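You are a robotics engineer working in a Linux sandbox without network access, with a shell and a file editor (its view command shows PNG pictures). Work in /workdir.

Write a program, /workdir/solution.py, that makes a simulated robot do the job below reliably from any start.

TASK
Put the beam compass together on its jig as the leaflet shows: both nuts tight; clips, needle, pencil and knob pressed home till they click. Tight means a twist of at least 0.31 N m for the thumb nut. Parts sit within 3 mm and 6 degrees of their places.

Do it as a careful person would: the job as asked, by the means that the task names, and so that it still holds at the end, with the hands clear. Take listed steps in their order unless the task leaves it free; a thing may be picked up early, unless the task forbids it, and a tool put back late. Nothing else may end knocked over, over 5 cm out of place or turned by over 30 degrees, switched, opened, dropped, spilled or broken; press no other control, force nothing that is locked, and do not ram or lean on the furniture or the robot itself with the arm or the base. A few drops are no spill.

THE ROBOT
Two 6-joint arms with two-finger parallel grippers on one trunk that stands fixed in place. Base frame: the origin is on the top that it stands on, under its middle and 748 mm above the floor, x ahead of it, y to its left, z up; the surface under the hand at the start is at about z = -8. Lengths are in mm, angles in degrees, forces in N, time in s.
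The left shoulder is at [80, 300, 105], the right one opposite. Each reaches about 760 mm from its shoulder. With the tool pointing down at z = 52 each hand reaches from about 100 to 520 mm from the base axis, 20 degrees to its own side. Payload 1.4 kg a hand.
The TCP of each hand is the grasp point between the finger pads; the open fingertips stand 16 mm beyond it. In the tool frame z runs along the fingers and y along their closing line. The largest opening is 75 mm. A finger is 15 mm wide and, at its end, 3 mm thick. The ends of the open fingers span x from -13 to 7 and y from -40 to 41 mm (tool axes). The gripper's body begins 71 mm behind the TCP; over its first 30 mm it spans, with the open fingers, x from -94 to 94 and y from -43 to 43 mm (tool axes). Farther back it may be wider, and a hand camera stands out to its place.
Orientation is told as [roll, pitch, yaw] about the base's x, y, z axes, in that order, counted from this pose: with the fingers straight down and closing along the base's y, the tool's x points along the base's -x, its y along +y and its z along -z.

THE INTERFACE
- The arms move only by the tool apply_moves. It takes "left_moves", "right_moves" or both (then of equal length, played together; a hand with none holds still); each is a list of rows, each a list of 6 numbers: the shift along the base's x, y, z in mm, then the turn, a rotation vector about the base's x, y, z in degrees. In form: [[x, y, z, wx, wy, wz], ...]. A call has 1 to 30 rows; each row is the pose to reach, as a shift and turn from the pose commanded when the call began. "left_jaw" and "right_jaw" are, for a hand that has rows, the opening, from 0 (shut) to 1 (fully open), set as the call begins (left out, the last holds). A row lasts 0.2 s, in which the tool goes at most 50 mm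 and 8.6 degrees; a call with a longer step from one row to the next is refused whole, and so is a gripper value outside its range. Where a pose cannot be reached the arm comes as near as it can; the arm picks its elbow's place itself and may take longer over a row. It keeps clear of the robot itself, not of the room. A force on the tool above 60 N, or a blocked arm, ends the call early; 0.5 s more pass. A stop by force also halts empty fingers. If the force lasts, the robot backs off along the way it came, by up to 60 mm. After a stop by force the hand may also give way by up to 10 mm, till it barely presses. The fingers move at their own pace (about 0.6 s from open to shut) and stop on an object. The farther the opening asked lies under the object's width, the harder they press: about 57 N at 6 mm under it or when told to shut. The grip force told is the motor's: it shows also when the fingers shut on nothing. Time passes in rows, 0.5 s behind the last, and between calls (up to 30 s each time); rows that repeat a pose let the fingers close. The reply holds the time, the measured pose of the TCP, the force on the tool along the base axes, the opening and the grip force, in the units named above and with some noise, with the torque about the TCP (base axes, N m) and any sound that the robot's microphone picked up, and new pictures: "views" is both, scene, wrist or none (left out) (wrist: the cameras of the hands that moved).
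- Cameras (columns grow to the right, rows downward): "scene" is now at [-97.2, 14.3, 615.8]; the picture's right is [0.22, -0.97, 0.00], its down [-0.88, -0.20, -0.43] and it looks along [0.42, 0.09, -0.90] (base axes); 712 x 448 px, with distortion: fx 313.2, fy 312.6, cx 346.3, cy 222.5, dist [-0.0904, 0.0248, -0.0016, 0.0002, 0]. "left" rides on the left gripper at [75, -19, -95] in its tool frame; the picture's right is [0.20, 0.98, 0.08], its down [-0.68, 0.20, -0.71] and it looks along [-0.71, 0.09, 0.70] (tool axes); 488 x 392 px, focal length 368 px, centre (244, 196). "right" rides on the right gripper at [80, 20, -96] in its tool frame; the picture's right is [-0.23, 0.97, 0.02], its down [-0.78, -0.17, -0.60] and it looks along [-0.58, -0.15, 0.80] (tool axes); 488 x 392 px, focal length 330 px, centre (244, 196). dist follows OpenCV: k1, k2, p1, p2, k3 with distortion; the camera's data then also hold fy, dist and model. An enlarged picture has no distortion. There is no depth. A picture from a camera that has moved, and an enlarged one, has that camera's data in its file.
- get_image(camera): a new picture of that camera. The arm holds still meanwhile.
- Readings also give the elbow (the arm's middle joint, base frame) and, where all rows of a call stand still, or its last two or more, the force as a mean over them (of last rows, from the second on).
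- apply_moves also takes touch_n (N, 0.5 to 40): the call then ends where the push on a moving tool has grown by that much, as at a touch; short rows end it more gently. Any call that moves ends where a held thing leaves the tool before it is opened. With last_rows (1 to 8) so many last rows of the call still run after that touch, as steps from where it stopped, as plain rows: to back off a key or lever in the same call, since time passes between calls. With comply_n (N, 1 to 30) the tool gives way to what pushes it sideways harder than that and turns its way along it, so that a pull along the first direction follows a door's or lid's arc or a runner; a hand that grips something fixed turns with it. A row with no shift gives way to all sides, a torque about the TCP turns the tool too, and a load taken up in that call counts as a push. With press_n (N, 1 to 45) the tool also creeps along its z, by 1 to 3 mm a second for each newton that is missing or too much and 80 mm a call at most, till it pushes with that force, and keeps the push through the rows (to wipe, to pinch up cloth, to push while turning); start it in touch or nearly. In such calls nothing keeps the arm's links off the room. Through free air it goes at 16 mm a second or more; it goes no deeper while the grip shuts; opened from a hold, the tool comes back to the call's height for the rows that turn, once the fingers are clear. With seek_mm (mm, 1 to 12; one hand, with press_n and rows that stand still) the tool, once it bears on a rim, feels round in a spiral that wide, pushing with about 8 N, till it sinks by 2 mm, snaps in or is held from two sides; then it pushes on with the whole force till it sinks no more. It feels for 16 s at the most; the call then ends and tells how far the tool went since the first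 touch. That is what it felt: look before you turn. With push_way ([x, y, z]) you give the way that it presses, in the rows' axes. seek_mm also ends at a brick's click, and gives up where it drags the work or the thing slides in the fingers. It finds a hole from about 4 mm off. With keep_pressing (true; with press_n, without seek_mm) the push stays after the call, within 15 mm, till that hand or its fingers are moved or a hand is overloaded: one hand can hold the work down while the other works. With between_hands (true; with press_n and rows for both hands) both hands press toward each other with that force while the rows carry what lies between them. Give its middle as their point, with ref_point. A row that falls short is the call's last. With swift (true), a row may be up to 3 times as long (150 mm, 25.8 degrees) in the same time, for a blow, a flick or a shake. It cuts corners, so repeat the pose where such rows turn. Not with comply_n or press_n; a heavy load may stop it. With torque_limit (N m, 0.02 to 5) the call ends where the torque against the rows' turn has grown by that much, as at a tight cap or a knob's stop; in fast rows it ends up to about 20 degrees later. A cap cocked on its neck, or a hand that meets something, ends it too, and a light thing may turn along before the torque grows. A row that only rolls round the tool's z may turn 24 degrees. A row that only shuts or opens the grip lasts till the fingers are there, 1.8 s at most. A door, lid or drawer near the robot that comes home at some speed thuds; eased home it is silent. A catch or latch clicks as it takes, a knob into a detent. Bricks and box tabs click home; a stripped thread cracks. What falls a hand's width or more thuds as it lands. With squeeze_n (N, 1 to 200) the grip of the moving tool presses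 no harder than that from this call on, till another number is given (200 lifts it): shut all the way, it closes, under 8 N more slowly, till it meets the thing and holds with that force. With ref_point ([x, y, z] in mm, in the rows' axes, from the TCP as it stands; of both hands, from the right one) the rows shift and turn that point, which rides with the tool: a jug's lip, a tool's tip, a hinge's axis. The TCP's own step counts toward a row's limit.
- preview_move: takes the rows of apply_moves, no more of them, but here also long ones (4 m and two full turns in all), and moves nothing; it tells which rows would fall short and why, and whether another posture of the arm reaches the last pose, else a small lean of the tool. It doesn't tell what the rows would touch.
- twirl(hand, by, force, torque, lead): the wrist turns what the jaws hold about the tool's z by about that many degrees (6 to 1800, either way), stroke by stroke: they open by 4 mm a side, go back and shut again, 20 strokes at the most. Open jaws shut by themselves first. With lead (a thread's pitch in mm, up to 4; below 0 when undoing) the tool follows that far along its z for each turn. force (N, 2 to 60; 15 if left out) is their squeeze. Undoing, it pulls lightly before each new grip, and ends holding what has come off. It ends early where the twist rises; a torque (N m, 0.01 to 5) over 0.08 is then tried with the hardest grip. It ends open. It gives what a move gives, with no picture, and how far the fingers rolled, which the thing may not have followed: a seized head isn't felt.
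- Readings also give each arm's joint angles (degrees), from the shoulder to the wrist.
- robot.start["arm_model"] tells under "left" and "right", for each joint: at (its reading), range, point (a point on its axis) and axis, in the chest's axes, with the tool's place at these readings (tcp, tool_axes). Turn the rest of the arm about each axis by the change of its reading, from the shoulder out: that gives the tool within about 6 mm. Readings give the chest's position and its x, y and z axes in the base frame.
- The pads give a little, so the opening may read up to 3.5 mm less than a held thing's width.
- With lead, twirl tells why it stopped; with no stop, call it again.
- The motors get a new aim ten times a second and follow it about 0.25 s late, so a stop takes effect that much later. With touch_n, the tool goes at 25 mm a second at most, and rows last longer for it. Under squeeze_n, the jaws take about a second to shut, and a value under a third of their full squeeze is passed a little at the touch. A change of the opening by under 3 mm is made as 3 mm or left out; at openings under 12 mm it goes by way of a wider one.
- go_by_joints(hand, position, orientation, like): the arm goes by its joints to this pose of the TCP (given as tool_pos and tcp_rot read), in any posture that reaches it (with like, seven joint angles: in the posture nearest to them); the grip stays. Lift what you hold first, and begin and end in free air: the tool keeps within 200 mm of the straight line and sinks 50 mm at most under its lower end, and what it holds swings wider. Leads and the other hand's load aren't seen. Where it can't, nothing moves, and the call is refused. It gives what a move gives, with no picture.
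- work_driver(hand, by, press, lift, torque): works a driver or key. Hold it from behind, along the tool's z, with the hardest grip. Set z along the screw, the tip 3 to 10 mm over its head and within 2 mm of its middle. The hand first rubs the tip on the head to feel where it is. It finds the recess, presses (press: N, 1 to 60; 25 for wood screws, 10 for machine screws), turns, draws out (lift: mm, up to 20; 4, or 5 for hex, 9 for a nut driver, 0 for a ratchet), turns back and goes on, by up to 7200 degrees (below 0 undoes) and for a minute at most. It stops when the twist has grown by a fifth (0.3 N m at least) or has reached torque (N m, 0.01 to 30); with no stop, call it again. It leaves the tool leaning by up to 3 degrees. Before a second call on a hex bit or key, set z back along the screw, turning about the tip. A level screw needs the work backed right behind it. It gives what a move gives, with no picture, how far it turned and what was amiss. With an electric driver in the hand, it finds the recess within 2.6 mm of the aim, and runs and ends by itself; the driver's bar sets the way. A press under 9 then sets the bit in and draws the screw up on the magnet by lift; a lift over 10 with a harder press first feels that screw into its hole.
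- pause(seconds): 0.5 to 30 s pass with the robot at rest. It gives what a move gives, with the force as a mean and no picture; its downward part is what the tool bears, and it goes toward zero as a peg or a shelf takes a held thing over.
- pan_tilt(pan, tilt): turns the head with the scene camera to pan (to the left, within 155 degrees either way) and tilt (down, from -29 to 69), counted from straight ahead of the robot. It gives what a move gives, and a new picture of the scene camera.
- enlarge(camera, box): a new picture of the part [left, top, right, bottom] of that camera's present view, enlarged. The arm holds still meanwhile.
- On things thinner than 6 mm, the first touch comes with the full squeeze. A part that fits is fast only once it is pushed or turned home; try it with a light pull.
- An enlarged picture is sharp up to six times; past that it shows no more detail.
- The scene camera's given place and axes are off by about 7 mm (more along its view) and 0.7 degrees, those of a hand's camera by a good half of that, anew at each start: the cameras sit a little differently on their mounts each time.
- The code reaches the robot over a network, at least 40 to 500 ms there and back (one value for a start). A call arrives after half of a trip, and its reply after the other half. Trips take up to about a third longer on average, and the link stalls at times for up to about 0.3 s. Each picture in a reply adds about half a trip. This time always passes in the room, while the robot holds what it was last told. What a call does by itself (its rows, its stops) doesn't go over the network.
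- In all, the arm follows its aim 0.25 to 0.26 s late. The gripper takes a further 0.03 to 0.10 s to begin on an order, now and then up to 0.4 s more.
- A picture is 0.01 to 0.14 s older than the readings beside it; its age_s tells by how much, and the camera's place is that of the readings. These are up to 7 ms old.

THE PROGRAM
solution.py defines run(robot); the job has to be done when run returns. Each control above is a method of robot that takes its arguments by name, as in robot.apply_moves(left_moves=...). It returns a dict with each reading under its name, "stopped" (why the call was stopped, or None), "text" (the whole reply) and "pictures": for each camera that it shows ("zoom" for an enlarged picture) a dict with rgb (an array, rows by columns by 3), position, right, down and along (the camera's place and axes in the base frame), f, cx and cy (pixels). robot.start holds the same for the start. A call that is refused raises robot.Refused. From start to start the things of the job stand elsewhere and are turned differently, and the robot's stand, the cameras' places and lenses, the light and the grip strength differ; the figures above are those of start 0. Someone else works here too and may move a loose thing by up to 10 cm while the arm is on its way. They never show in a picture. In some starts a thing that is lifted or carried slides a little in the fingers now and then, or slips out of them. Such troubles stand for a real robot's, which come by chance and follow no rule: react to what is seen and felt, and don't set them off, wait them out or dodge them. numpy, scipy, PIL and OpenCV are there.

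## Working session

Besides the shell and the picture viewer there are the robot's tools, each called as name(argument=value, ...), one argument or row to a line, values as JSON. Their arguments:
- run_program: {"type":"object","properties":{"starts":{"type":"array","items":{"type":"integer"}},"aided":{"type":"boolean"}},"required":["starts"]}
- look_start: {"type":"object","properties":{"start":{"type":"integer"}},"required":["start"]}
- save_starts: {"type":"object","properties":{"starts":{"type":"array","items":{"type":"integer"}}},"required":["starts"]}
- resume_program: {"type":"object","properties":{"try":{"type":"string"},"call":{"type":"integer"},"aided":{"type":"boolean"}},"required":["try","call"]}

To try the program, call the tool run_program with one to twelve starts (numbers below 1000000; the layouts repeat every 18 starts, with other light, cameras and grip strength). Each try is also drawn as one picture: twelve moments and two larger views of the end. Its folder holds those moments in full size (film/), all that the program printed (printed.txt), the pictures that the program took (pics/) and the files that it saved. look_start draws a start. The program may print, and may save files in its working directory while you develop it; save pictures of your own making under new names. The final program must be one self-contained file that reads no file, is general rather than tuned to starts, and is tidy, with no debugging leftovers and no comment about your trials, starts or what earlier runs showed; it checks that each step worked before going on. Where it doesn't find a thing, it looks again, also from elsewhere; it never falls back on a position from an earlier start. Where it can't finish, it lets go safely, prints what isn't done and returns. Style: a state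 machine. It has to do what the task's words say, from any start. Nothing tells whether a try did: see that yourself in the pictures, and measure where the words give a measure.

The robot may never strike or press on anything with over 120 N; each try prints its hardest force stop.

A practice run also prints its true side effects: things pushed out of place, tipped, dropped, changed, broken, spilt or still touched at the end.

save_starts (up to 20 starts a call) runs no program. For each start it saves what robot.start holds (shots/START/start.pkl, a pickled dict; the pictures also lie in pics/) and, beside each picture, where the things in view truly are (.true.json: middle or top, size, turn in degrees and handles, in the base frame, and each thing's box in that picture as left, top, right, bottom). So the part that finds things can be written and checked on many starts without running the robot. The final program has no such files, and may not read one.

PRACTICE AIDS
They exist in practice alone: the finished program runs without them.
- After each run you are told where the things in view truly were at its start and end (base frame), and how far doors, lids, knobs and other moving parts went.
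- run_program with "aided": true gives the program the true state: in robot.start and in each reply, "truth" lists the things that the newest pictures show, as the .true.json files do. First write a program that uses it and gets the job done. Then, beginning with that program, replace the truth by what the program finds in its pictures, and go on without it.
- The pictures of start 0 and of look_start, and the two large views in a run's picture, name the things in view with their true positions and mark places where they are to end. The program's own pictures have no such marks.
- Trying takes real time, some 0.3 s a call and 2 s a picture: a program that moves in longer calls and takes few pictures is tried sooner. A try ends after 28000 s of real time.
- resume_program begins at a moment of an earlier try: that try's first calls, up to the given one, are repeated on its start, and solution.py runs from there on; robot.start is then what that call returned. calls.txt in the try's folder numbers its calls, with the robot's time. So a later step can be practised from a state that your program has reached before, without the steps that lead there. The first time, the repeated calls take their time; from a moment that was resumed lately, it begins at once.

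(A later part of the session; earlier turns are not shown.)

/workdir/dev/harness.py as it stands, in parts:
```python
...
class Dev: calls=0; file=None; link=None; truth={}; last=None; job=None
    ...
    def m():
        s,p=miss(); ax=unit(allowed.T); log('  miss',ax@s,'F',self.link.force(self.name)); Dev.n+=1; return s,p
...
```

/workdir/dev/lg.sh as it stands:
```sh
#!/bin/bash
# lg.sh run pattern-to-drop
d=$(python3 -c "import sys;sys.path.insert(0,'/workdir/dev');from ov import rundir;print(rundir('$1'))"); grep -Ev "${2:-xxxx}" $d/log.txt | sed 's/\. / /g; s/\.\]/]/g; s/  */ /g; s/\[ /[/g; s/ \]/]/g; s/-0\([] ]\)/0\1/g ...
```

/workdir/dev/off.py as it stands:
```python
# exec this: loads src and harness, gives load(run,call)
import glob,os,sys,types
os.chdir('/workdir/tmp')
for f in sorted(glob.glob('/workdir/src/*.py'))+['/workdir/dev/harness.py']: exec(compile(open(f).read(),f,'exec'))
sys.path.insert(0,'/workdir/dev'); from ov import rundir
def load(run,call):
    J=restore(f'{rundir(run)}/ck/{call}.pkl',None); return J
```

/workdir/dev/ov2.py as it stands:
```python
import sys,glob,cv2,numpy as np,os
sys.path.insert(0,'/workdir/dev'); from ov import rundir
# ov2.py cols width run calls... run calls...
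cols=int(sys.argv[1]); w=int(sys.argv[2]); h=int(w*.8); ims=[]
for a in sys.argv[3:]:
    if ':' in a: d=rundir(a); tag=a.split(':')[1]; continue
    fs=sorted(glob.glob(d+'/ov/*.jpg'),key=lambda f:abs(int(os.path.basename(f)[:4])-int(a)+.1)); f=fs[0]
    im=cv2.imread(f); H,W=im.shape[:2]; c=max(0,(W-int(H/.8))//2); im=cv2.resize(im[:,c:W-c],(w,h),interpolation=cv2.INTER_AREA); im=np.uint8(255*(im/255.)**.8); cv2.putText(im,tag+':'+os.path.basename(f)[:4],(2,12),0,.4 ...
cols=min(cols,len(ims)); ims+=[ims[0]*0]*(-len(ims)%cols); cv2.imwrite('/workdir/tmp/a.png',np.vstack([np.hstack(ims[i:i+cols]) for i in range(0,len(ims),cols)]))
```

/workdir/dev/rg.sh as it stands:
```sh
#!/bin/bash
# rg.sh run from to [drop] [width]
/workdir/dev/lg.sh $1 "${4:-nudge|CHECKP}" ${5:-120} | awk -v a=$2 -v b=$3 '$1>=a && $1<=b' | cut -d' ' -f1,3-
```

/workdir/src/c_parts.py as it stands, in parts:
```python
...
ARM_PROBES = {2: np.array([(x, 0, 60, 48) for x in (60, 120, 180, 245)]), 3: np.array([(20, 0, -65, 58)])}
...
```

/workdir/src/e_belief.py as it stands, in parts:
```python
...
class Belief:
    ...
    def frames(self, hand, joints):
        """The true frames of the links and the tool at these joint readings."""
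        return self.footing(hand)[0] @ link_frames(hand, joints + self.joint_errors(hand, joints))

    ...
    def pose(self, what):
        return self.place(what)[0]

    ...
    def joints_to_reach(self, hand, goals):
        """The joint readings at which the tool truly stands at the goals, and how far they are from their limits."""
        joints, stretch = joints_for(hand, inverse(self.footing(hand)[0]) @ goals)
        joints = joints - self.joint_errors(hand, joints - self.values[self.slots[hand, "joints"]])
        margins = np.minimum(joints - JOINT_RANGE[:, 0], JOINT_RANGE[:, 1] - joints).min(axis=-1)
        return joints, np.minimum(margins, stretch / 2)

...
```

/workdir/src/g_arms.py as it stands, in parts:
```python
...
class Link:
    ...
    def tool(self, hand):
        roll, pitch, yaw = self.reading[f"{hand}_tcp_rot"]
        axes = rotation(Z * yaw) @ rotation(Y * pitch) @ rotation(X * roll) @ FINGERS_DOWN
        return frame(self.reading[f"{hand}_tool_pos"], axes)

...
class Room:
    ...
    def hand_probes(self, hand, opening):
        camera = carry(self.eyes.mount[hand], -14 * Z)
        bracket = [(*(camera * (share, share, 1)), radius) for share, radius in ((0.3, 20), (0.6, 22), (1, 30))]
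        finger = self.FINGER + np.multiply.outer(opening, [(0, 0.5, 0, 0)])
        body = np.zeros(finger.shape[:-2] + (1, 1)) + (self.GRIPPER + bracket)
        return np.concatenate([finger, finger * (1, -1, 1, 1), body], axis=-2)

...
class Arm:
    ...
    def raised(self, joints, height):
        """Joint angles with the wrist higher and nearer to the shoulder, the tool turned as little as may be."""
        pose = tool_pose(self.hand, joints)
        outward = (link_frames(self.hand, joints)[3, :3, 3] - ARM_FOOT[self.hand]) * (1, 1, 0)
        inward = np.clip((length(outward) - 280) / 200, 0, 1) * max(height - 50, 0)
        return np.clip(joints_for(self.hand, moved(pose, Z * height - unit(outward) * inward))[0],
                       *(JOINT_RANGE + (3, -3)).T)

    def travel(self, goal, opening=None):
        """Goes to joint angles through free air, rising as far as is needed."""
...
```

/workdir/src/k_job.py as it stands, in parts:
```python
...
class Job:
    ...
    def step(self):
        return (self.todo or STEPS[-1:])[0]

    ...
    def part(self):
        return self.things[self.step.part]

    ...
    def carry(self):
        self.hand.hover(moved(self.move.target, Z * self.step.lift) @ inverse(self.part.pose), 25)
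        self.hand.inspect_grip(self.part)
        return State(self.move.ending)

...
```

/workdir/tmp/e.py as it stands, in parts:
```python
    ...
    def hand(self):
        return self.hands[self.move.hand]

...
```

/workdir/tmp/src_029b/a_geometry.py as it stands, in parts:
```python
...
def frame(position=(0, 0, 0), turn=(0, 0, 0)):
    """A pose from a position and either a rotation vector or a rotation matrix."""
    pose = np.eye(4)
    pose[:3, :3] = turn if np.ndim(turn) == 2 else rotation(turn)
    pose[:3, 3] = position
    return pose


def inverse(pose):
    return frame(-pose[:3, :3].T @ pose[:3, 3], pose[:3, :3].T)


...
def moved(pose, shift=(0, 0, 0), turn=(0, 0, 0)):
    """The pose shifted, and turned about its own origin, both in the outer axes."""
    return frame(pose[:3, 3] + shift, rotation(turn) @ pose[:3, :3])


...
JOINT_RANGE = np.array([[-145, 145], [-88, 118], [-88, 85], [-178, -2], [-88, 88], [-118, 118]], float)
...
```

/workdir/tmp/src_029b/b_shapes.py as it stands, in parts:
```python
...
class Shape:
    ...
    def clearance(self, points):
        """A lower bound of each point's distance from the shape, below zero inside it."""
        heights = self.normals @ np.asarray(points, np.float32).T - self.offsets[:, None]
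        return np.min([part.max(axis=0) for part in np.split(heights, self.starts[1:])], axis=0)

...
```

View /workdir/tmp/a.png

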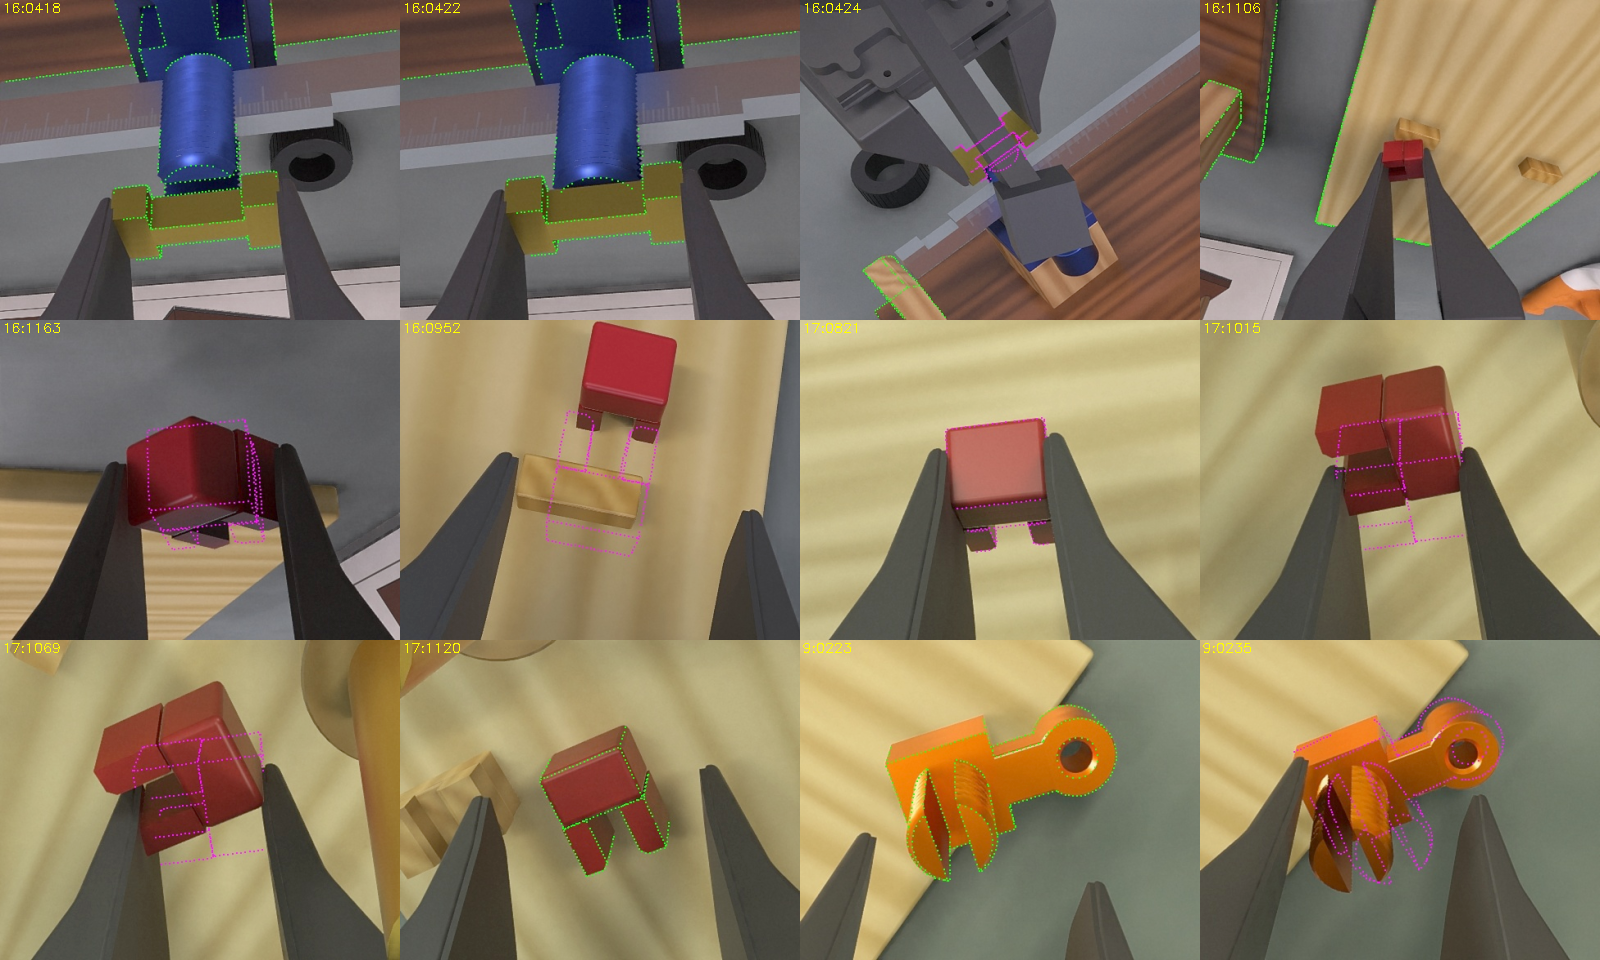

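```bash
cd /workdir && dev/rg.sh 035:9 210 236 'CHECKP|jig|exam|see' 130 ; dev/rg.sh 035:13 784 800 'nudge|CHECKP|exam' 130;  python3 dev/ov2.py 4 400 035:13 781 783 795 800 035:11 777 778 790 795 035:12 838 857 904 985
```

```text
213 miss [-2.04 -5.31 1.34 1.22 -0.41 0.22] F [-2 -1.5 0.2]
214 nudge [0 0 0.21 0.96 -0.05 0.11] got [0.01 -0.21 -0.19 -0.08 -0.1 0.1]
215 miss [-3.21 -6.9 4.06 1.81 -0.52 0.39] F [-8.7 -3.7 -3]
216 nudge [0 0 0.74 0.93 0 0.08] got [-0.02 0.29 1.88 0.27 0 -0.01]
217 miss [1.78 0.23 -7.02 -0.57 0.17 -0.21] F [-1.6 -0.6 -0.8]
218 nudge [0 0 -1.4 0.97 0 0.08] got [0 -0.15 -0.8 -0.23 -0.01 0.09]
219 miss [-0.38 -3.05 -2.25 0.47 -0.13 0.1] F [-6.8 -2.4 -2.6]
220 nudge [0 0 -0.47 0.97 0 0] got [0.04 0 -1.37 0.05 0.01 -0.09]
221 miss [-3.09 -6.77 3.74 1.72 -0.48 0.47] F [-0.3 -0.2 1.9]
222 nudge [0 0 0.68 0.96 0 0] got [0.02 -0.01 0.59 -0.01 0.01 0]
223 miss [-2.01 -5.2 1.3 1.2 -0.33 0.34] F [-1.9 -1 -0.5]
223 aim 6 2.1
225 miss [3.39 2.05 -11.04 5.93 -3.98 -1.18] F [0.2 0 -1.2]
227 miss [2.91 -1.56 -11.7 4.48 -1.76 -0.79] F [5.8 2.3 -0.4]
229 miss [-6.03 -10.03 -0.96 2.25 0.88 -0.78] F [0.2 0.3 -0.1]
231 miss [-2.69 -10.61 6.77 9.41 -3.88 1.69] F [-4.2 -2.5 0]
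233 miss [-5.87 -11.16 7.57 14.15 -6.05 -3.31] F [-2.3 -1 0.1]
235 TROUBLE take the pencil head is not where it should be
784 see scene jig True [0.85 e0.89 c0.89 sh0.24 su0] d 0.1mm 0.0deg
784 see scene beam True [0.57 e0.69 c0.57 sh0.27 su0] [0.57 e0.69 c0.59 sh0.27 su1] d 0.2mm 0.1deg
784 see scene clip 2 False [0.38 e0.50 c0.82 sh0.82 su27] [0.58 e0.64 c0.89 sh0.81 su13] d 0.0mm 0.0deg
784 VERIFY clip 2 [0.2 -0.2 2.8 0.2 0.6 -0.1]
788 see left jig True [0.82 e0.83 c0.97 sh0.28 su0] d 0.2mm 0.1deg
788 see left needle head None d 0.0mm 0.0deg
788 see left pencil head True [0.75 e0.75 c1.00 sh0.50 su1] d 0.2mm 1.0deg
788 see left pad 1 None d 0.0mm 0.0deg
788 see left pad 2 True [0.70 e0.70 c1.00 sh0.21 su0] d 0.7mm 0.1deg
788 see left nut 1 True [0.86 e0.90 c0.91 sh0.60 su2] d 0.5mm 1.3deg
788 see left nut 2 True [0.86 e0.89 c0.93 sh0.91 su0] d 0.2mm 0.4deg
788 see left clip 1 None d 0.0mm 0.0deg
788 see left clip 2 None d 0.0mm 0.0deg
789 see left beam True [0.87 e0.89 c0.94 sh0.29 su0] d 0.1mm 0.1deg
791 see left beam True [0.88 e0.96 c0.82 sh0.23 su1] d 0.5mm 0.1deg
791 miss [0.74 0.71 -1.05 -0.26 0.01 -0.21] F [2.4 -0.6 0.3]
793 see left beam True [0.82 e0.94 c0.67 sh0.19 su1] d 0.7mm 0.2deg
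793 miss [1.54 -0.98 2.41 0.34 0.19 -0.07] F [0.4 0.5 0.7]
795 see left beam True [0.85 e0.95 c0.75 sh0.19 su0] d 0.1mm 0.1deg
795 miss [-0.08 0.62 -0.28 -0.32 -0.08 0.15] F [-1 0 0.2]
796 PLAN clip 2 left insert cost 2.0 open 26 lean 22/0 cpu 0.6
799 see right jig True [0.82 e0.84 c0.97 sh0.31 su3] d 1.3mm 0.1deg
799 see right pencil head True [0.78 e0.79 c1.00 sh0.43 su4] d 0.4mm 1.1deg
799 see right pad 2 True [0.64 e0.64 c1.00 sh0.14 su0] [0.72 e0.73 c1.00 sh0.30 su4] d 0.1mm 0.2deg
799 see right nut 2 True [0.84 e0.87 c0.95 sh0.91 su5] d 0.4mm 1.0deg
799 see right beam True [0.73 e0.81 c0.77 sh0.23 su2] d 0.1mm 0.1deg
800 see right clip 2 False [0.46 e0.55 c0.79 sh0.87 su15] [0.53 e0.59 c0.80 sh0.94 su3] d 0.0mm 0.0deg
800 TROUBLE press the clip 2 is not where it should be
```

View /workdir/tmp/a.png

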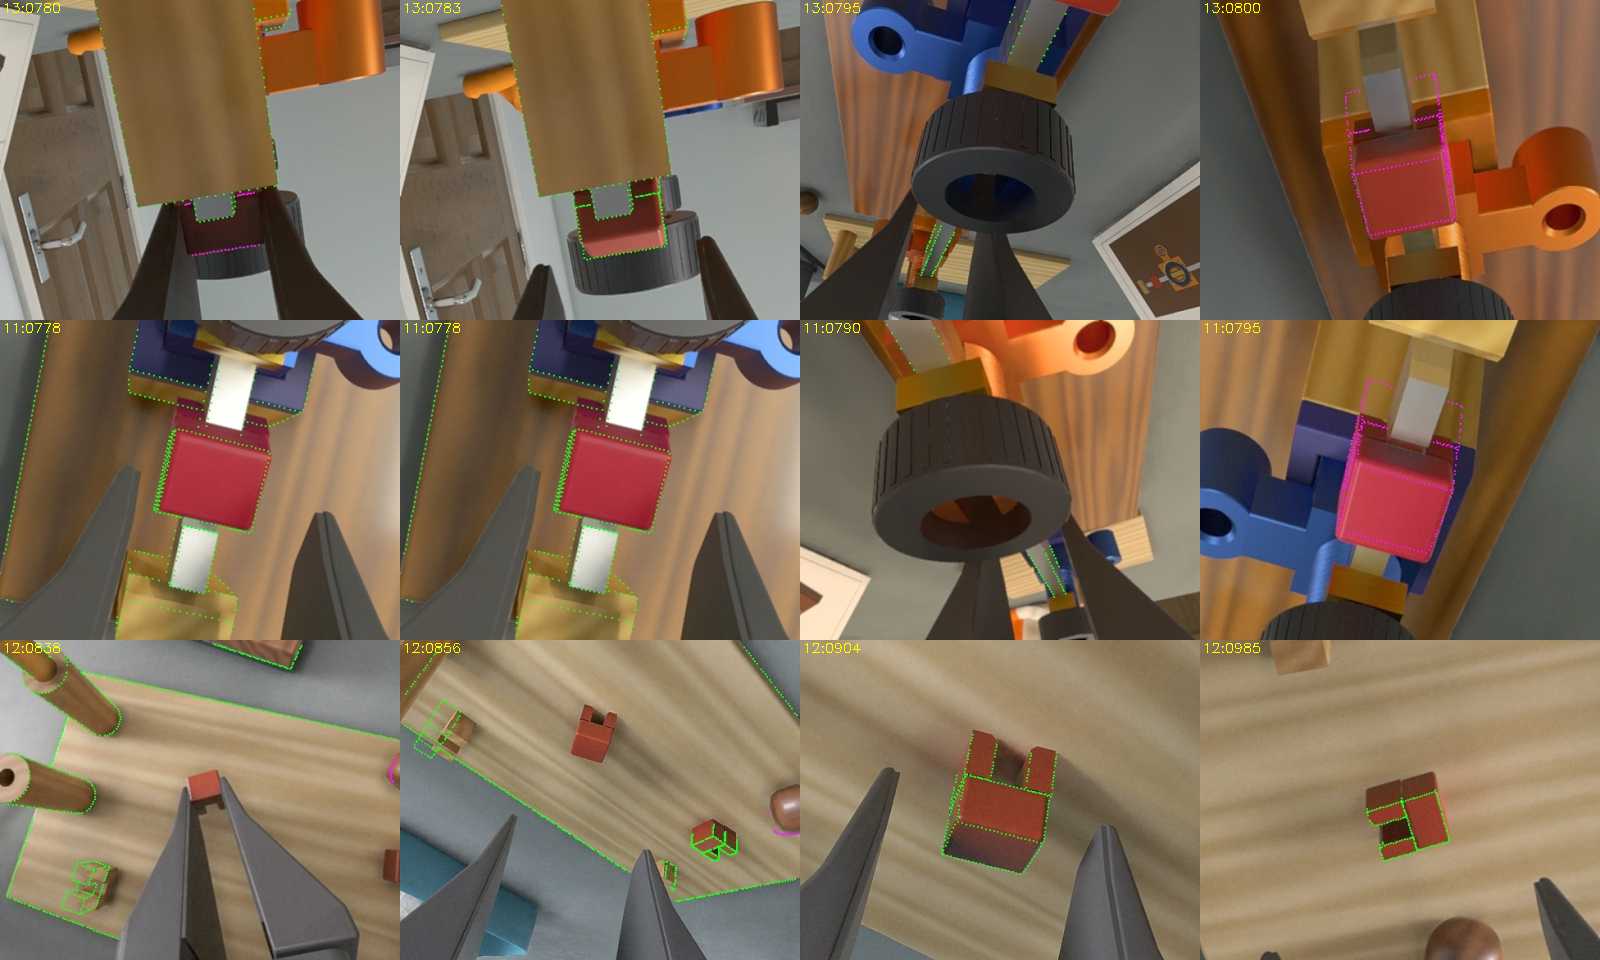

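```bash
cd /workdir && ls shots | head -50 | tr '\n' ' '; f=$(ls shots/12/pics/*.true.json | head -1); python3 - <<'E'
import json,glob,numpy as np
for s in sorted(map(int,__import__('os').listdir('shots'))):
    T={}
    for f in glob.glob(f'shots/{s}/pics/*.true.json'):
        d=json.load(open(f)); d=d if isinstance(d,list) else d.get('things',d)
        for t in d: T[t['name'],tuple(t.get('centre',()))]=t
    if s==12:
        for t in T.values(): print({k:v for k,v in t.items() if k!='box'})
E
grep -E '^98[45] ' runs/035_start12/log.txt | cut -c1-150; cat > exp/t.py <<'E'
exec(open('/workdir/dev/off.py').read())
J=load('035:9',207); B=J.belief; h=J.hand.name; m=J.move
for J in (J,load('035:9',235)):
    B=J.belief
    for b in (0,m.standoff): print(B.joints_to_reach(h,B.pose(J.part)@m.tool@frame(-Z*b)),B.pose(J.part)[:3,2],B.pose(J.part)[:3,3])
print(JOINT_RANGE.T)
E
python3 exp/t.py
```

```text
0 1 10 11 12 13 14 15 16 17 18 19 2 20 21 22 23 24 25 26 27 28 29 3 30 31 32 33 34 35 36 39 4 5 6 7 8 9 {'name': 'needle head', 'centre': [303.0, 306.0, 31.0], 'size': [22.0, 48.0, 51.0], 'yaw': -148.0, 'tilt': 0, 'foot_top_z': [5.0, 57.0]}
{'name': 'pencil head', 'centre': [263.0, 405.0, 31.0], 'size': [22.0, 48.0, 51.0], 'yaw': -67.0, 'tilt': 0, 'foot_top_z': [5.0, 57.0]}
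{'name': 'compass beam', 'centre': [162.0, -87.0, 4.0], 'size': [243.0, 6.0, 15.0], 'yaw': -84.0, 'tilt': 0, 'foot_top_z': [-3.0, 12.0]}
{'name': 'pressure pad', 'centre': [223.0, 319.0, 16.0], 'size': [30.0, 13.0, 7.0], 'yaw': -88.0, 'tilt': 0, 'foot_top_z': [13.0, 20.0]}
{'name': 'thumb nut', 'centre': [357.0, 418.0, 3.0], 'size': [30.0, 30.0, 13.0], 'yaw': -115.0, 'tilt': 0, 'foot_top_z': [-3.0, 10.0]}
{'name': 'end clip', 'centre': [359.0, -37.0, 3.0], 'size': [13.0, 15.0, 19.0], 'yaw': -108.0, 'tilt': 90, 'foot_top_z': [-3.0, 10.0]}
{'name': 'thumb nut', 'centre': [158.0, 327.0, 12.0], 'size': [30.0, 30.0, 13.0], 'yaw': 177.0, 'tilt': 0, 'foot_top_z': [5.0, 18.0]}
{'name': 'end clip', 'centre': [391.0, -153.0, 12.0], 'size': [13.0, 15.0, 19.0], 'yaw': -167.0, 'tilt': 90, 'foot_top_z': [5.0, 18.0]}
{'name': 'compass needle', 'centre': [212.0, -201.0, 59.0], 'size': [11.0, 11.0, 102.0], 'yaw': 130.0, 'tilt': 4, 'foot_top_z': [7.0, 110.0]}
{'name': 'holder pencil', 'centre': [215.0, -142.0, 64.0], 'size': [11.0, 11.0, 111.0], 'yaw': -163.0, 'tilt': 0, 'foot_top_z': [8.0, 119.0]}
{'name': 'wooden knob', 'centre': [377.0, -107.0, 16.0], 'size': [22.0, 22.0, 28.0], 'yaw': 170.0, 'tilt': 90, 'foot_top_z': [3.0, 29.0]}
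{'name': 'beam board', 'centre': [330.0, -170.0, 27.0], 'size': [140.0, 267.0, 61.0], 'yaw': -82.0, 'tilt': 0, 'foot_top_z': [-3.0, 58.0]}
{'name': 'head board', 'centre': [228.0, 355.0, 5.0], 'size': [141.0, 204.0, 16.0], 'yaw': -88.0, 'tilt': 0, 'foot_top_z': [-3.0, 13.0]}
{'name': 'white t-shirt', 'centre': [342.0, -483.0, 35.0], 'corners': [[234.0, -485.0, 5.0], [307.0, -582.0, 11.0], [436.0, -446.0, 7.0], [366.0, -386.0, 39.0]], 'top_z': 124.0, 'own_corners': [[339.0, -421.0, 2.0], [346.0, -484.0, 2.0], [250.0, -527.0, 2.0], [417.0, -430.0, 2.0]], 'lies_open': 0.19, 'neck': [343.0, -574.0, 4.0]}
{'name': 'laundry tray', 'centre': [336.0, -482.0, 23.0], 'size': [216.0, 286.0, 52.0], 'yaw': -87.0, 'tilt': 0, 'foot_top_z': [-3.0, 48.0]}
{'name': 'compass leaflet', 'centre': [569.0, 89.0, 129.0], 'size': [420.0, 193.0, 265.0], 'yaw': -87.0, 'tilt': 0, 'foot_top_z': [-3.0, 262.0]}
984 1630s    see right beam board True [0.70 e0.72 c0.99 sh0.23 su5] d 3.7mm 0.3deg
984 1630s    see right knob False [0.43 e0.45 c0.99 sh0.87 su7] [0.55 e0.59 c1.00 sh0.80 su16] d 0.0mm 0.0deg
985 1630s   exam right clip 2 0.82 [ 392. -148.    3.] up [-1.  -0.1 -0. ]
985 1630s    see right clip 2 True [0.87 e0.87 c0.99 sh0.64 su0] d 0.9mm 1.2deg
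985 1630s PLAN clip 2 right set_down cost 24.3 open 39 lean 4/0 cpu 6.5
985 1630s TROUBLE plan no hand can bring the clip 2 to its place
985 1630s CHECKPOINT recover clip 2 cpu 134
(array([  24.42,   57.13,  -48.84,  -13.47,   17.09, -108.27]), np.float64(7.369580617975288)) [-0.01 -0.01  1.  ] [499.52 601.3   -2.87]
(array([  23.56,   58.64,  -58.2 ,   -5.38,   17.16, -107.38]), np.float64(3.2079055967575982)) [-0.01 -0.01  1.  ] [499.52 601.3   -2.87]
(array([  25.3 ,   72.03,  -76.  ,   11.85,   12.99, -101.03]), np.float64(-26.98858738120998)) [0.13 0.14 0.98] [505.23 597.79  -1.28]
(array([  24.74,   69.51,  -76.  ,   14.49,   12.91, -100.47]), np.float64(-33.670060055684985)) [0.13 0.14 0.98] [505.23 597.79  -1.28]
[[-145.  -88.  -88. -178.  -88. -118.]
 [ 145.  118.   85.   -2.   88.  118.]]
```

```bash
cd /workdir && python3 - <<'E'
import json,glob,numpy as np
for s in range(18):
    T={}
    for ss in (s,s+18):
      for f in glob.glob(f'shots/{ss}/pics/*.true.json'):
        d=json.load(open(f)); d=d if isinstance(d,list) else d.get('things',d)
        for t in d: T.setdefault(ss,{})[t['name'],tuple(t.get('centre',()))]=t
    ts=list(T[s].values()); hb=[t for t in ts if t['name']=='head board']; bb=[t for t in ts if t['name']=='beam board']
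    bm=[t for t in ts if t['name']=='compass beam']
    sc=bm[0]['size'][0]/260 if bm else 1
    out=f'{s} sc {sc:.2f} '
    def loc(b,p):
        a=np.radians(b['yaw']); d=np.array(p['centre'])-b['centre']; return np.round(np.array([d[0]*np.cos(a)+d[1]*np.sin(a),-d[0]*np.sin(a)+d[1]*np.cos(a),p['foot_top_z'][0]-b['foot_top_z'][0]])/sc).astype(int).tolist()
    if hb:
        b=hb[0]; out+=f"HB {np.round(np.array(b['size'])/sc)} {b['yaw']} pads "+' '.join(str(loc(b,p))+str(int(p['yaw']-b['yaw'])) for p in ts if p['name']=='pressure pad')
    if bb:
        b=bb[0]; out+=f" BB {np.round(np.array(b['size'])/sc)} "+' '.join(str(loc(b,p)) for p in bm)
    print(out.replace('. ',' ').replace('.]',']'))
E
```

```text
0 sc 1.05 HB [132 192  17] -104.0 pads [-33, -5, 17]0 [33, -4, 17]0 BB [150 285  65] [48, 0, 17]
1 sc 1.01 HB [137 223  17] -115.0 pads [-34, -6, 17]0 [36, -6, 17]0 BB [150 285  65] [48, 0, 17]
2 sc 0.99 HB [148 211  16] -87.0 pads [-38, -6, 16]0 [38, -6, 16]0 BB [150 285  66] [47, 0, 17]
3 sc 0.97 HB [154 212  19] -95.0 pads [-39, -5, 18]0 [39, -6, 18]0 BB [150 286  65] [-94, -32, 0]
4 sc 0.96 HB [157 233  18] -97.0 pads [-39, -6, 18]0 [39, -6, 18]0 BB [150 285  66] [48, -1, 18]
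5 sc 0.96 HB [164 228  17] -101.0 pads [-42, -7, 17]0 [42, -7, 17]0 BB [150 285  64] [48, 0, 17]
6 sc 1.05 HB [154 190  17] -100.0 pads [-31, -9, 17]166 [39, -6, 17]0 BB [150 285  65] [49, 0, 17]
7 sc 0.95 HB [155 238  17] -64.0 pads [-40, -7, 18]0 [40, -8, 18]0 BB [150 284  64] [48, -1, 17]
8 sc 1.05 HB [137 209  16] -82.0 pads [-34, -6, 16]0 [35, -5, 16]0 BB [150 286  65] [48, 1, 17]
9 sc 0.94 HB [151 216  18] -103.0 pads [-39, -7, 19]0 [37, -7, 19]0
10 sc 0.93 HB [170 222  18] -81.0 pads [-43, -5, 19]0 [43, -6, 19]169 BB [150 285  64] [-71, -81, 10]
11 sc 1.06 HB [143 198  15] -88.0 pads [-36, -5, 16]0 [36, -6, 16]0 BB [150 285  65] [48, 0, 17]
12 sc 0.93 HB [151 218  17] -88.0 pads [38, -7, 17]0 BB [150 286  65] [-113, -166, 0]
13 sc 0.99 HB [152 201  17] -94.0 pads [-38, -6, 17]0 [39, -5, 17]0 BB [150 285  65] [49, 0, 17]
14 sc 0.93 HB [169 243  18] -77.0 pads [-43, -7, 17]0 [43, -7, 17]0 BB [150 285  64] [47, 0, 16]
15 sc 1.06 HB [152 197  16] -87.0 pads [-39, -6, 16]0 [39, -6, 16]0 BB [150 285  65] [47, 1, 17]
16 sc 0.96 HB [156 236  19] -78.0 pads [-40, -6, 19]0 [39, -6, 19]0 BB [150 285  65] [48, 0, 17]
17 sc 0.97 HB [150 214  18] -86.0 pads [-39, -6, 18]0 [38, -6, 18]0 BB [150 285  65] [-30, 43, 9]
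```

```bash
cd /workdir && dev/rg.sh 035:15 899 960 'nudge|CHECKP|miss' 120 | head -40; echo; grep -E ' (needle|pencil) [TF0]|SURVEY' runs/035_start12/log.txt | sed 's/\. / /g; s/  */ /g' | cut -c1-330 | head -30; grep -E 'PLAN (beam|clip 1)' runs/035_start12/log.txt | cut -c1-80
```

```text
904 see scene jig True [0.48 e0.55 c0.96 sh0.64 su18] [0.88 e0.90 c0.97 sh0.66 su1] d 2.0mm 0.3deg
905 see scene clip 2 True [0.72 e0.77 c1.00 sh0.82 su17] d 2.8mm 0.3deg
912 see right jig True [0.65 e0.65 c1.00 sh0.05 su0] [0.62 e0.62 c1.00 sh0.05 su0] d 0.5mm 0.1deg
912 see right beam board True [0.52 e0.63 c1.00 sh0.12 su37] [0.63 e0.72 c0.99 sh0.14 su31] d 19.6mm 1.8deg
913 exam right clip 2 0.72 [384 -209 19] up [0 1 0]
913 see right clip 2 True [0.72 e0.74 c0.92 sh0.61 su0] d 0.7mm 0.0deg
913 PLAN clip 2 right insert cost 20.2 open 37 lean 89/45 cpu 2.8
915 PLAN clip 2 right set_down cost 38.6 open 35 lean 35/53 cpu 3.4
918 see right beam board True [0.71 e0.80 c1.00 sh0.18 su32] d 7.8mm 1.3deg
918 see right knob None d 0.0mm 0.0deg
919 see right clip 2 True [0.68 e0.76 c0.90 sh0.52 su15] d 2.7mm 0.6deg
921 see right clip 2 False [0.28 e0.36 c0.53 sh0.52 su3] [0.32 e0.40 c0.51 sh0.49 su2] d 0.0mm 0.0deg
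921 TROUBLE take the clip 2 is not where it should be
927 see scene jig True [0.86 e0.88 c0.96 sh0.66 su0] d 0.1mm 0.1deg
928 exam scene clip 2 0.31 [293 -49 87] up [0 1 -0.2]
933 exam scene clip 2 0 [400 -195 9] up [-1 0 0]
934 exam scene clip 2 0.18 [221 -144 8] up [0.4 0.9 0.1]
935 exam scene clip 2 0.2 [69 -287 13] up [0.2 0.3 0.9]
936 exam scene clip 2 0 [236 -476 12] up [0 0 1]
937 exam scene clip 2 0.14 [281 -125 29] up [-0.1 -0.1 -1]
943 exam scene clip 2 0 [235 -475 12] up [0 0 1]
944 exam scene clip 2 0 [313 -654 12] up [0 0 1]
945 exam scene clip 2 0.14 [419 -490 16] up [-0.1 -0.7 -0.7]
946 exam scene clip 2 -0.02 [438 -138 0] up [0.1 1 0]
947 exam scene clip 2 0 [280 -538 9] up [-1 0 0]

29 30s exam scene pencil 0.67 [ 220 -154 56.] up [-0 -0 1.]
30 30s exam scene pencil 0.69 [ 220 -154 55.] up [-0 -0 1.]
30 30s see scene pencil True [0.69 e0.78 c0.72 sh0.74 su0] d 0.7mm 0.9deg
31 30s exam scene needle 0.41 [ 217 -152 56.] up [ 0 -0 1.]
32 30s exam scene needle 0.71 [ 217 -214 49.] up [0.1 0.1 1 ]
32 30s see scene needle True [0.72 e0.77 c0.82 sh0.87 su0] d 0.8mm 0.2deg
73 95s SURVEY 0.941 jig[255 56 34.] leaflet[568 75 121.] beam board[ 328 -180 19.] needle head[311 300 20.] pencil head[271 400 18.] pencil[ 221 -154 54.] needle[ 217 -214 49.] pad 1[231 314 3.] pad 2[229 386 2.] nut 1[364 410 -7.] nut 2[166 324 -6.] clip 1[366 -48 -8.] clip 2[ 396 -166 3.] knob[ 379 -119 11.] beam MISSING head 
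228 359s see right pencil True [0.83 e0.84 c0.96 sh0.42 su1] d 5.2mm 1.4deg
234 364s see right pencil True [0.84 e0.84 c0.98 sh0.45 su0] d 0.4mm 0.1deg
826 1395s see right pencil True [0.85 e0.89 c0.91 sh0.54 su3] d 2.1mm 0.4deg
828 1399s see right pencil True [0.97 e0.97 c1.00 sh0.13 su1] d 1.5mm 0.2deg
830 1401s see right pencil True [0.97 e0.98 c1.00 sh0.14 su1] d 1.7mm 0.5deg
832 1404s see right pencil True [0.99 e0.99 c1.00 sh0.09 su0] d 1.1mm 0.0deg
834 1406s see right pencil True [0.99 e0.99 c1.00 sh0.10 su0] d 0.8mm 0.0deg
836 1408s see right pencil True [0.99 e0.99 c1.00 sh0.09 su0] d 0.3mm 0.0deg
838 1411s see right pencil True [0.99 e0.99 c1.00 sh0.10 su0] d 0.3mm 0.0deg
883 1476s see left pencil True [0.70 e0.76 c0.86 sh0.27 su4] d 4.7mm 0.4deg
229 359s PLAN beam right insert cost 1.0 open 26 lean 15/15 cpu 0.5
231 359s PLAN beam right insert cost 1.9 open 26 lean 15/15 cpu 0.2
243 377s PLAN beam right insert cost 0.5 open 0 lean 15/16 cpu 0.0
806 1362s PLAN clip 1 right set_down cost 18.5 open 35 lean 31/45 cpu 4.4
808 1362s PLAN clip 1 right set_down cost 16.3 open 35 lean 31/45 cpu 2.8
822 1385s PLAN clip 1 right set_down cost 14.5 open 0 lean 28/45 cpu 1.3
878 1470s PLAN clip 1 left insert cost 8.4 open 35 lean 18/23 cpu 1.1
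880 1470s PLAN clip 1 left insert cost 2.9 open 35 lean 18/23 cpu 0.0
908 1506s PLAN clip 1 left insert cost 1.1 open 0 lean 17/21 cpu 0.0
945 1564s PLAN clip 1 right insert cost 1.9 open 26 lean 30/0 cpu 0.7
974 1611s PLAN clip 1 left insert cost 1.8 open 35 lean 22/0 cpu 0.6
```

```bash
cd /workdir && python3 - <<'E'
import cv2,numpy as np,glob
fs=sorted(glob.glob('runs/035_start12/film/*.png')); print([f.split('/')[-1] for f in fs])
ims=[cv2.resize(cv2.imread(fs[i]),(533,333)) for i in (0,3,4,5,6,7)]
cv2.imwrite('tmp/a.png',np.vstack([np.hstack(ims[:3]),np.hstack(ims[3:])]))
E
dev/rg.sh 035:12 195 300 'nudge|CHECKP|miss|see|dip' 110 | head -30
```

```text
['00_0s.png', '01_58s.png', '02_120s.png', '03_311s.png', '04_532s.png', '05_741s.png', '06_965s.png', '07_1333s.png', '08_1649s.png', '09_1664s.png', '10_1674s.png', '11_1843s.png']
202 aim 5 0.9
204 INSERT pencil head [-0.1 0.2 0.4 -0.5 1.2 -0.3]
210 PLACE pencil head [-0.2 0.2 0 0.2 -0.5 0.1]
212 VERIFY pencil head [-0.2 0.2 0.2 0.7 -0.3 -0.1]
215 exam scene beam 0.17 [354 -243 11] up [0 1 0]
220 exam scene beam 0.22 [315 -102 -9] up [0 0 1]
221 exam scene beam 0.45 [207 45 3] up [0 1 0]
222 exam scene beam 0.37 [292 -97 5] up [0 1 0]
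223 exam scene beam 0.85 [162 -88 4] up [0 0 1]
229 PLAN beam right insert cost 1.0 open 26 lean 15/15 cpu 0.5
231 PLAN beam right insert cost 1.9 open 26 lean 15/15 cpu 0.2
243 PLAN beam right insert cost 0.5 open 0 lean 15/16 cpu 0.0
259 aim 5 0.7
261 INSERT beam [1.1 -0.1 26.1 -0.4 -1.1 0.1]
265 PLACE beam [-0.9 0.2 0.6 0.1 -0.2 0]
267 VERIFY beam [-0.6 0.2 0.2 0.4 0 0]
276 exam left pad 1 0.86 [223 318 14] up [0 0 1]
276 PLAN pad 1 left insert cost 5.5 open 50 lean 6/7 cpu 0.9
278 PLAN pad 1 left insert cost 6.6 open 50 lean 6/7 cpu 0.0
290 PLAN pad 1 left insert cost 3.8 open 0 lean 6/7 cpu 0.0
```

View /workdir/tmp/a.png

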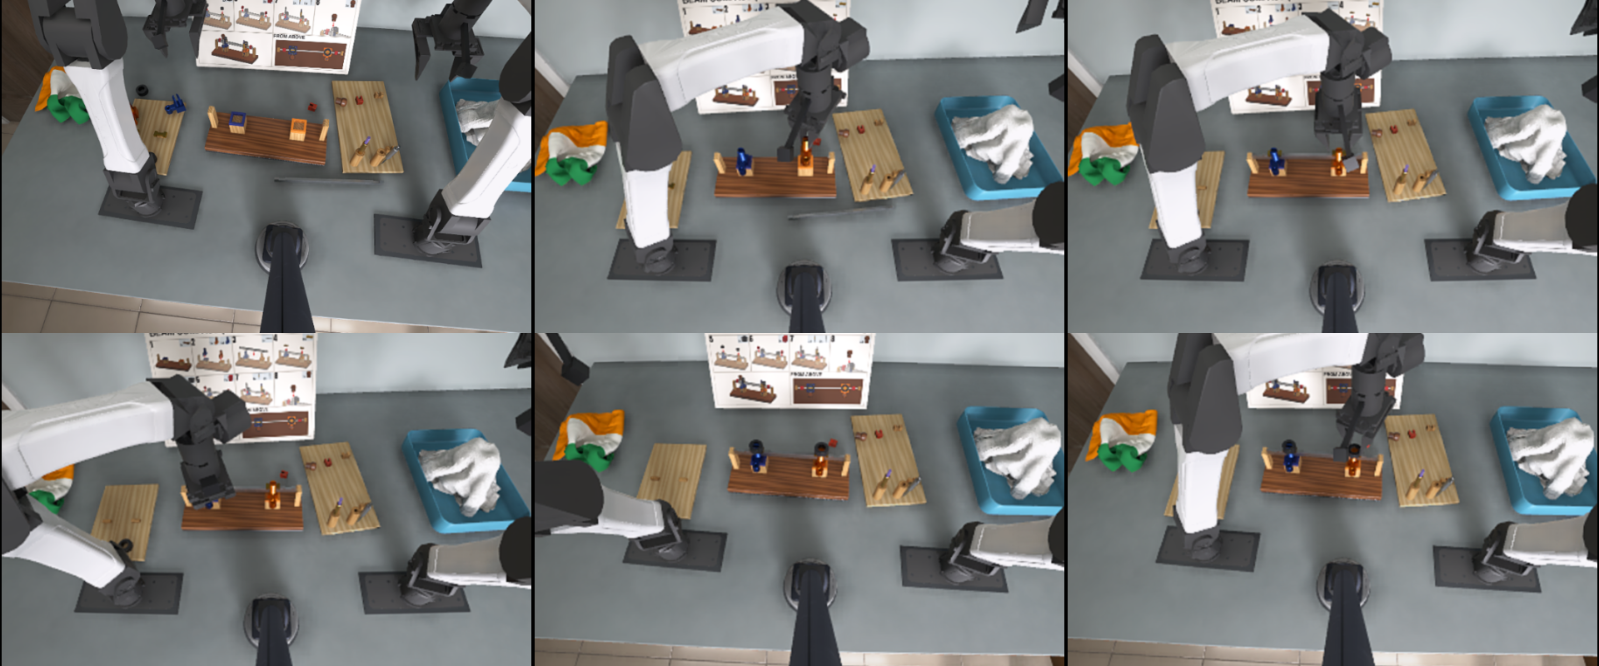

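```bash
cd /workdir && ls runs/035_start12/pics | sed -n '1,3p;$p'; ls runs/035_start12/pics | wc -l; sed -n '797,830p' runs/035_start12/calls.txt | cut -c1-60 | awk '{printf "%s:%s:%s ",$1,$2,$4}'; python3 dev/ov2.py 4 400 035:12 799 805 826 882; python3 - <<'E'
import cv2,numpy as np,glob
a=cv2.imread('tmp/a.png'); b=cv2.imread('runs/035_start12/film/08_1649s.png'); b=cv2.resize(b,(512,320))
cv2.imwrite('tmp/a.png',np.hstack([a[:,400:],b]))
E
```

```text
000_left.json
000_left.png
000_right.json
999_zoom.png
1060
797:1345.9:enlarge 798:1346.3:enlarge 799:1346.8:enlarge 800:1355.6:apply_moves 801:1355.8:preview_move 802:1356.1:preview_move 803:1357.1:go_by_joints 804:1362.3:apply_moves 805:1362.5:enlarge 806:1363.1:enlarge 807:1367.2:preview_move 808:1367.5:preview_move 809:1368.4:go_by_joints 810:1370.4:apply_moves 811:1370.7:enlarge 812:1371.2:enlarge 813:1374.4:apply_moves 814:1374.7:enlarge 815:1377.5:apply_moves 816:1377.8:enlarge 817:1380.6:apply_moves 818:1380.9:enlarge 819:1382.5:apply_moves 820:1384.9:apply_moves 821:1385.2:enlarge 822:1387.0:preview_move 823:1391.2:apply_moves 824:1395.2:apply_moves 825:1395.4:enlarge 826:1395.9:enlarge 827:1399.0:apply_moves 828:1399.2:enlarge 829:1401.3:apply_moves 830:1401.6:enlarge 
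```

View /workdir/tmp/a.png

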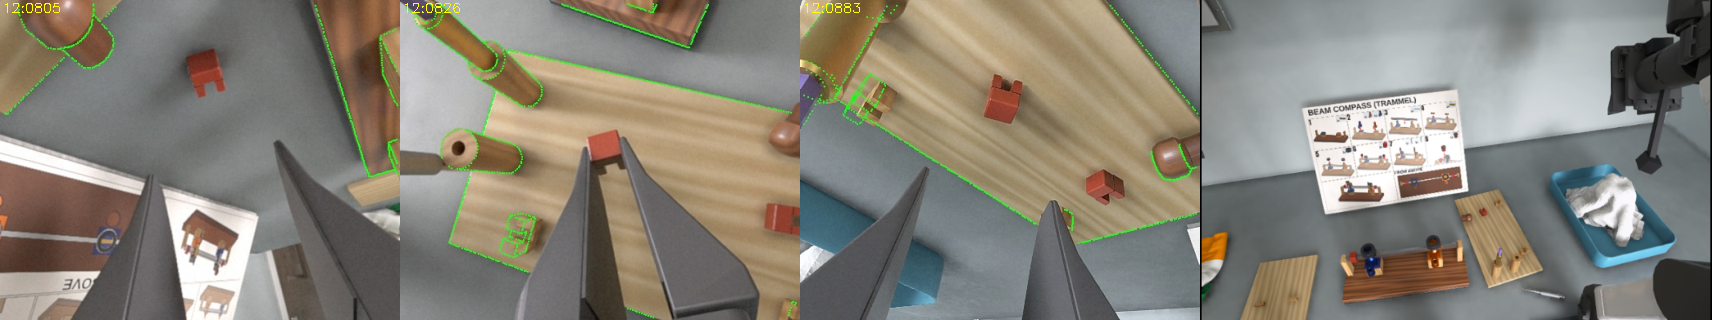

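```bash
cd /workdir && cat > exp/t.py <<'E'
exec(open('/workdir/dev/off.py').read())
J=load('035:12',822) if os.path.exists('/workdir/runs/035_start12/ck/822.pkl') else None
B=J.belief; h=J.hand.name; m=J.move; t=J.things['needle']; arm=J.hand.arm
print(B.pose(t).round(2)[:3])
goal=arm.raised(B.joints_to_reach(h,moved(m.target,Z*J.step.lift)@inverse(J.part.pose))[0],25)
def fol(c,*a):
    c=[arm.joints,*c]
    for a,b in zip(c,c[1:]):
      for q in np.linspace(a,b,7)[1:]:
        F=B.frames(h,q); out=[]
        for link,P in {6:J.room.hand_probes(h,15),**ARM_PROBES}.items():
            d=t.kind.shape.clearance(carry(inverse(B.pose(t))@F[link],P[:,:3])/B.scale)*B.scale-P[:,3]; out.append((link,round(d.min()),P[d.argmin()].round().tolist()))
        print(q.round(),F[6,:3,3].round(),min(out,key=lambda e:e[1]))
arm.follow=fol; arm.travel(goal)
fol([goal,B.joints_to_reach(h,m.target@inverse(J.part.pose))[0]][1:])
print(J.eyes.mount[h].round(1))
E
python3 exp/t.py | sed 's/\. / /g; s/  */ /g'; python3 - <<'E'
import cv2,numpy as np,glob
ims=[cv2.imread(f'/workdir/runs/035_start12/pics/{n}_zoom.png') for n in (826,828,838)]
print([i is None for i in ims]); 
E
ls runs/035_start12/pics | grep -E '^(4|8)[0-9][0-9]_.*png' | tr '\n' ' ' | cut -c1-300
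```

```text
[[ 0.99 -0.16 -0.04 216.46]
 [ 0.16 0.99 -0.06 -201 ]
 [ 0.05 0.06 1 0.53]]
[ 35 17 15 -51 19 29.] [357 -47 43.] (6, 58, [96.0, 17.0, -106.0, 30.0])
[ 35 16 13 -49 19 29.] [357 -47 56.] (6, 58, [96.0, 17.0, -106.0, 30.0])
[ 35 15 11 -46 19 29.] [355 -48 69.] (6, 58, [96.0, 17.0, -106.0, 30.0])
[ 35 14 9 -43 19 29.] [354 -49 83.] (6, 57, [96.0, 17.0, -106.0, 30.0])
[ 35 13 7 -40 19 29.] [352 -50 96.] (6, 55, [96.0, 17.0, -106.0, 30.0])
[ 35 13 5 -37 19 29.] [349 -52 110.] (6, 53, [96.0, 17.0, -106.0, 30.0])
[ 29 14 5 -32 22 16.] [340 -81 100.] (6, 28, [96.0, 17.0, -106.0, 30.0])
[ 24 15 5 -26 25 3.] [ 329 -106 97.] (6, 44, [96.0, 17.0, -106.0, 30.0])
[ 18 17 5 -21 28 -10.] [ 320 -125 99.] (6, 66, [96.0, 17.0, -106.0, 30.0])
[ 12 18 4 -16 31 -22.] [ 315 -141 105.] (6, 79, [29.0, 5.0, -106.0, 20.0])
[ 7 20 4 -10 34 -35.] [ 314 -154 114.] (6, 84, [-1.0, -28.0, -88.0, 22.0])
[ 1 21 4 -5 37 -48.] [ 318 -168 124.] (6, 86, [-1.0, -28.0, -88.0, 22.0])
[ 1 23 5 -5 37 -48.] [ 316 -168 115.] (6, 84, [6.0, -29.0, -47.0, 3.0])
[ 1 24 6 -6 37 -48.] [ 313 -168 105.] (6, 82, [6.0, -25.0, -36.0, 3.0])
[ 1 26 7 -6 37 -48.] [ 309 -168 96.] (6, 79, [6.0, -25.0, -36.0, 3.0])
[ 1 27 8 -6 37 -48.] [ 305 -169 87.] (6, 76, [6.0, -25.0, -36.0, 3.0])
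[ 1 29 9 -6 37 -48.] [ 301 -169 78.] (6, 73, [6.0, -21.0, -26.0, 2.0])
[ 1 30 10 -7 37 -48.] [ 297 -169 69.] (6, 69, [6.0, -21.0, -26.0, 2.0])
[ 29 21 16 -48 22 16.] [342 -80 12.] (6, 22, [96.0, 17.0, -106.0, 30.0])
[ 24 24 16 -41 25 3.] [ 325 -108 4.] (6, 2, [96.0, 17.0, -106.0, 30.0])
[ 18 27 15 -35 28 -10.] [ 310 -128 3.] (6, 3, [96.0, 17.0, -106.0, 30.0])
[ 12 29 15 -28 31 -22.] [ 299 -144 8.] (6, 18, [96.0, 17.0, -106.0, 30.0])
[ 7 32 14 -22 34 -35.] [ 295 -157 16.] (6, 44, [96.0, 17.0, -106.0, 30.0])
[ 1 35 14 -15 37 -48.] [ 297 -169 25.] (6, 67, [6.0, -21.0, -26.0, 2.0])
[[ -0.3 -0.7 -0.6 87.7]
 [ 1 -0.2 -0.1 15.6]
 [ -0.1 -0.6 0.8 -95.4]
 [ 0 0 0 1 ]]
[True, False, True]
400_zoom.png 405_zoom.png 406_zoom.png 411_zoom.png 412_zoom.png 414_zoom.png 416_zoom.png 418_zoom.png 422_zoom.png 425_zoom.png 426_zoom.png 427_zoom.png 429_zoom.png 430_zoom.png 432_zoom.png 434_zoom.png 437_zoom.png 441_zoom.png 443_zoom.png 451_zoom.png 455_zoom.png 457_zoom.png 464_zoom.png 4[ WARN:0@0.008] global loadsave.cpp:275 findDecoder imread_('/workdir/runs/035_start12/pics/826_zoom.png'): can't open/read file: check file path/integrity
[ WARN:0@0.014] global loadsave.cpp:275 findDecoder imread_('/workdir/runs/035_start12/pics/838_zoom.png'): can't open/read file: check file path/integrity
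```

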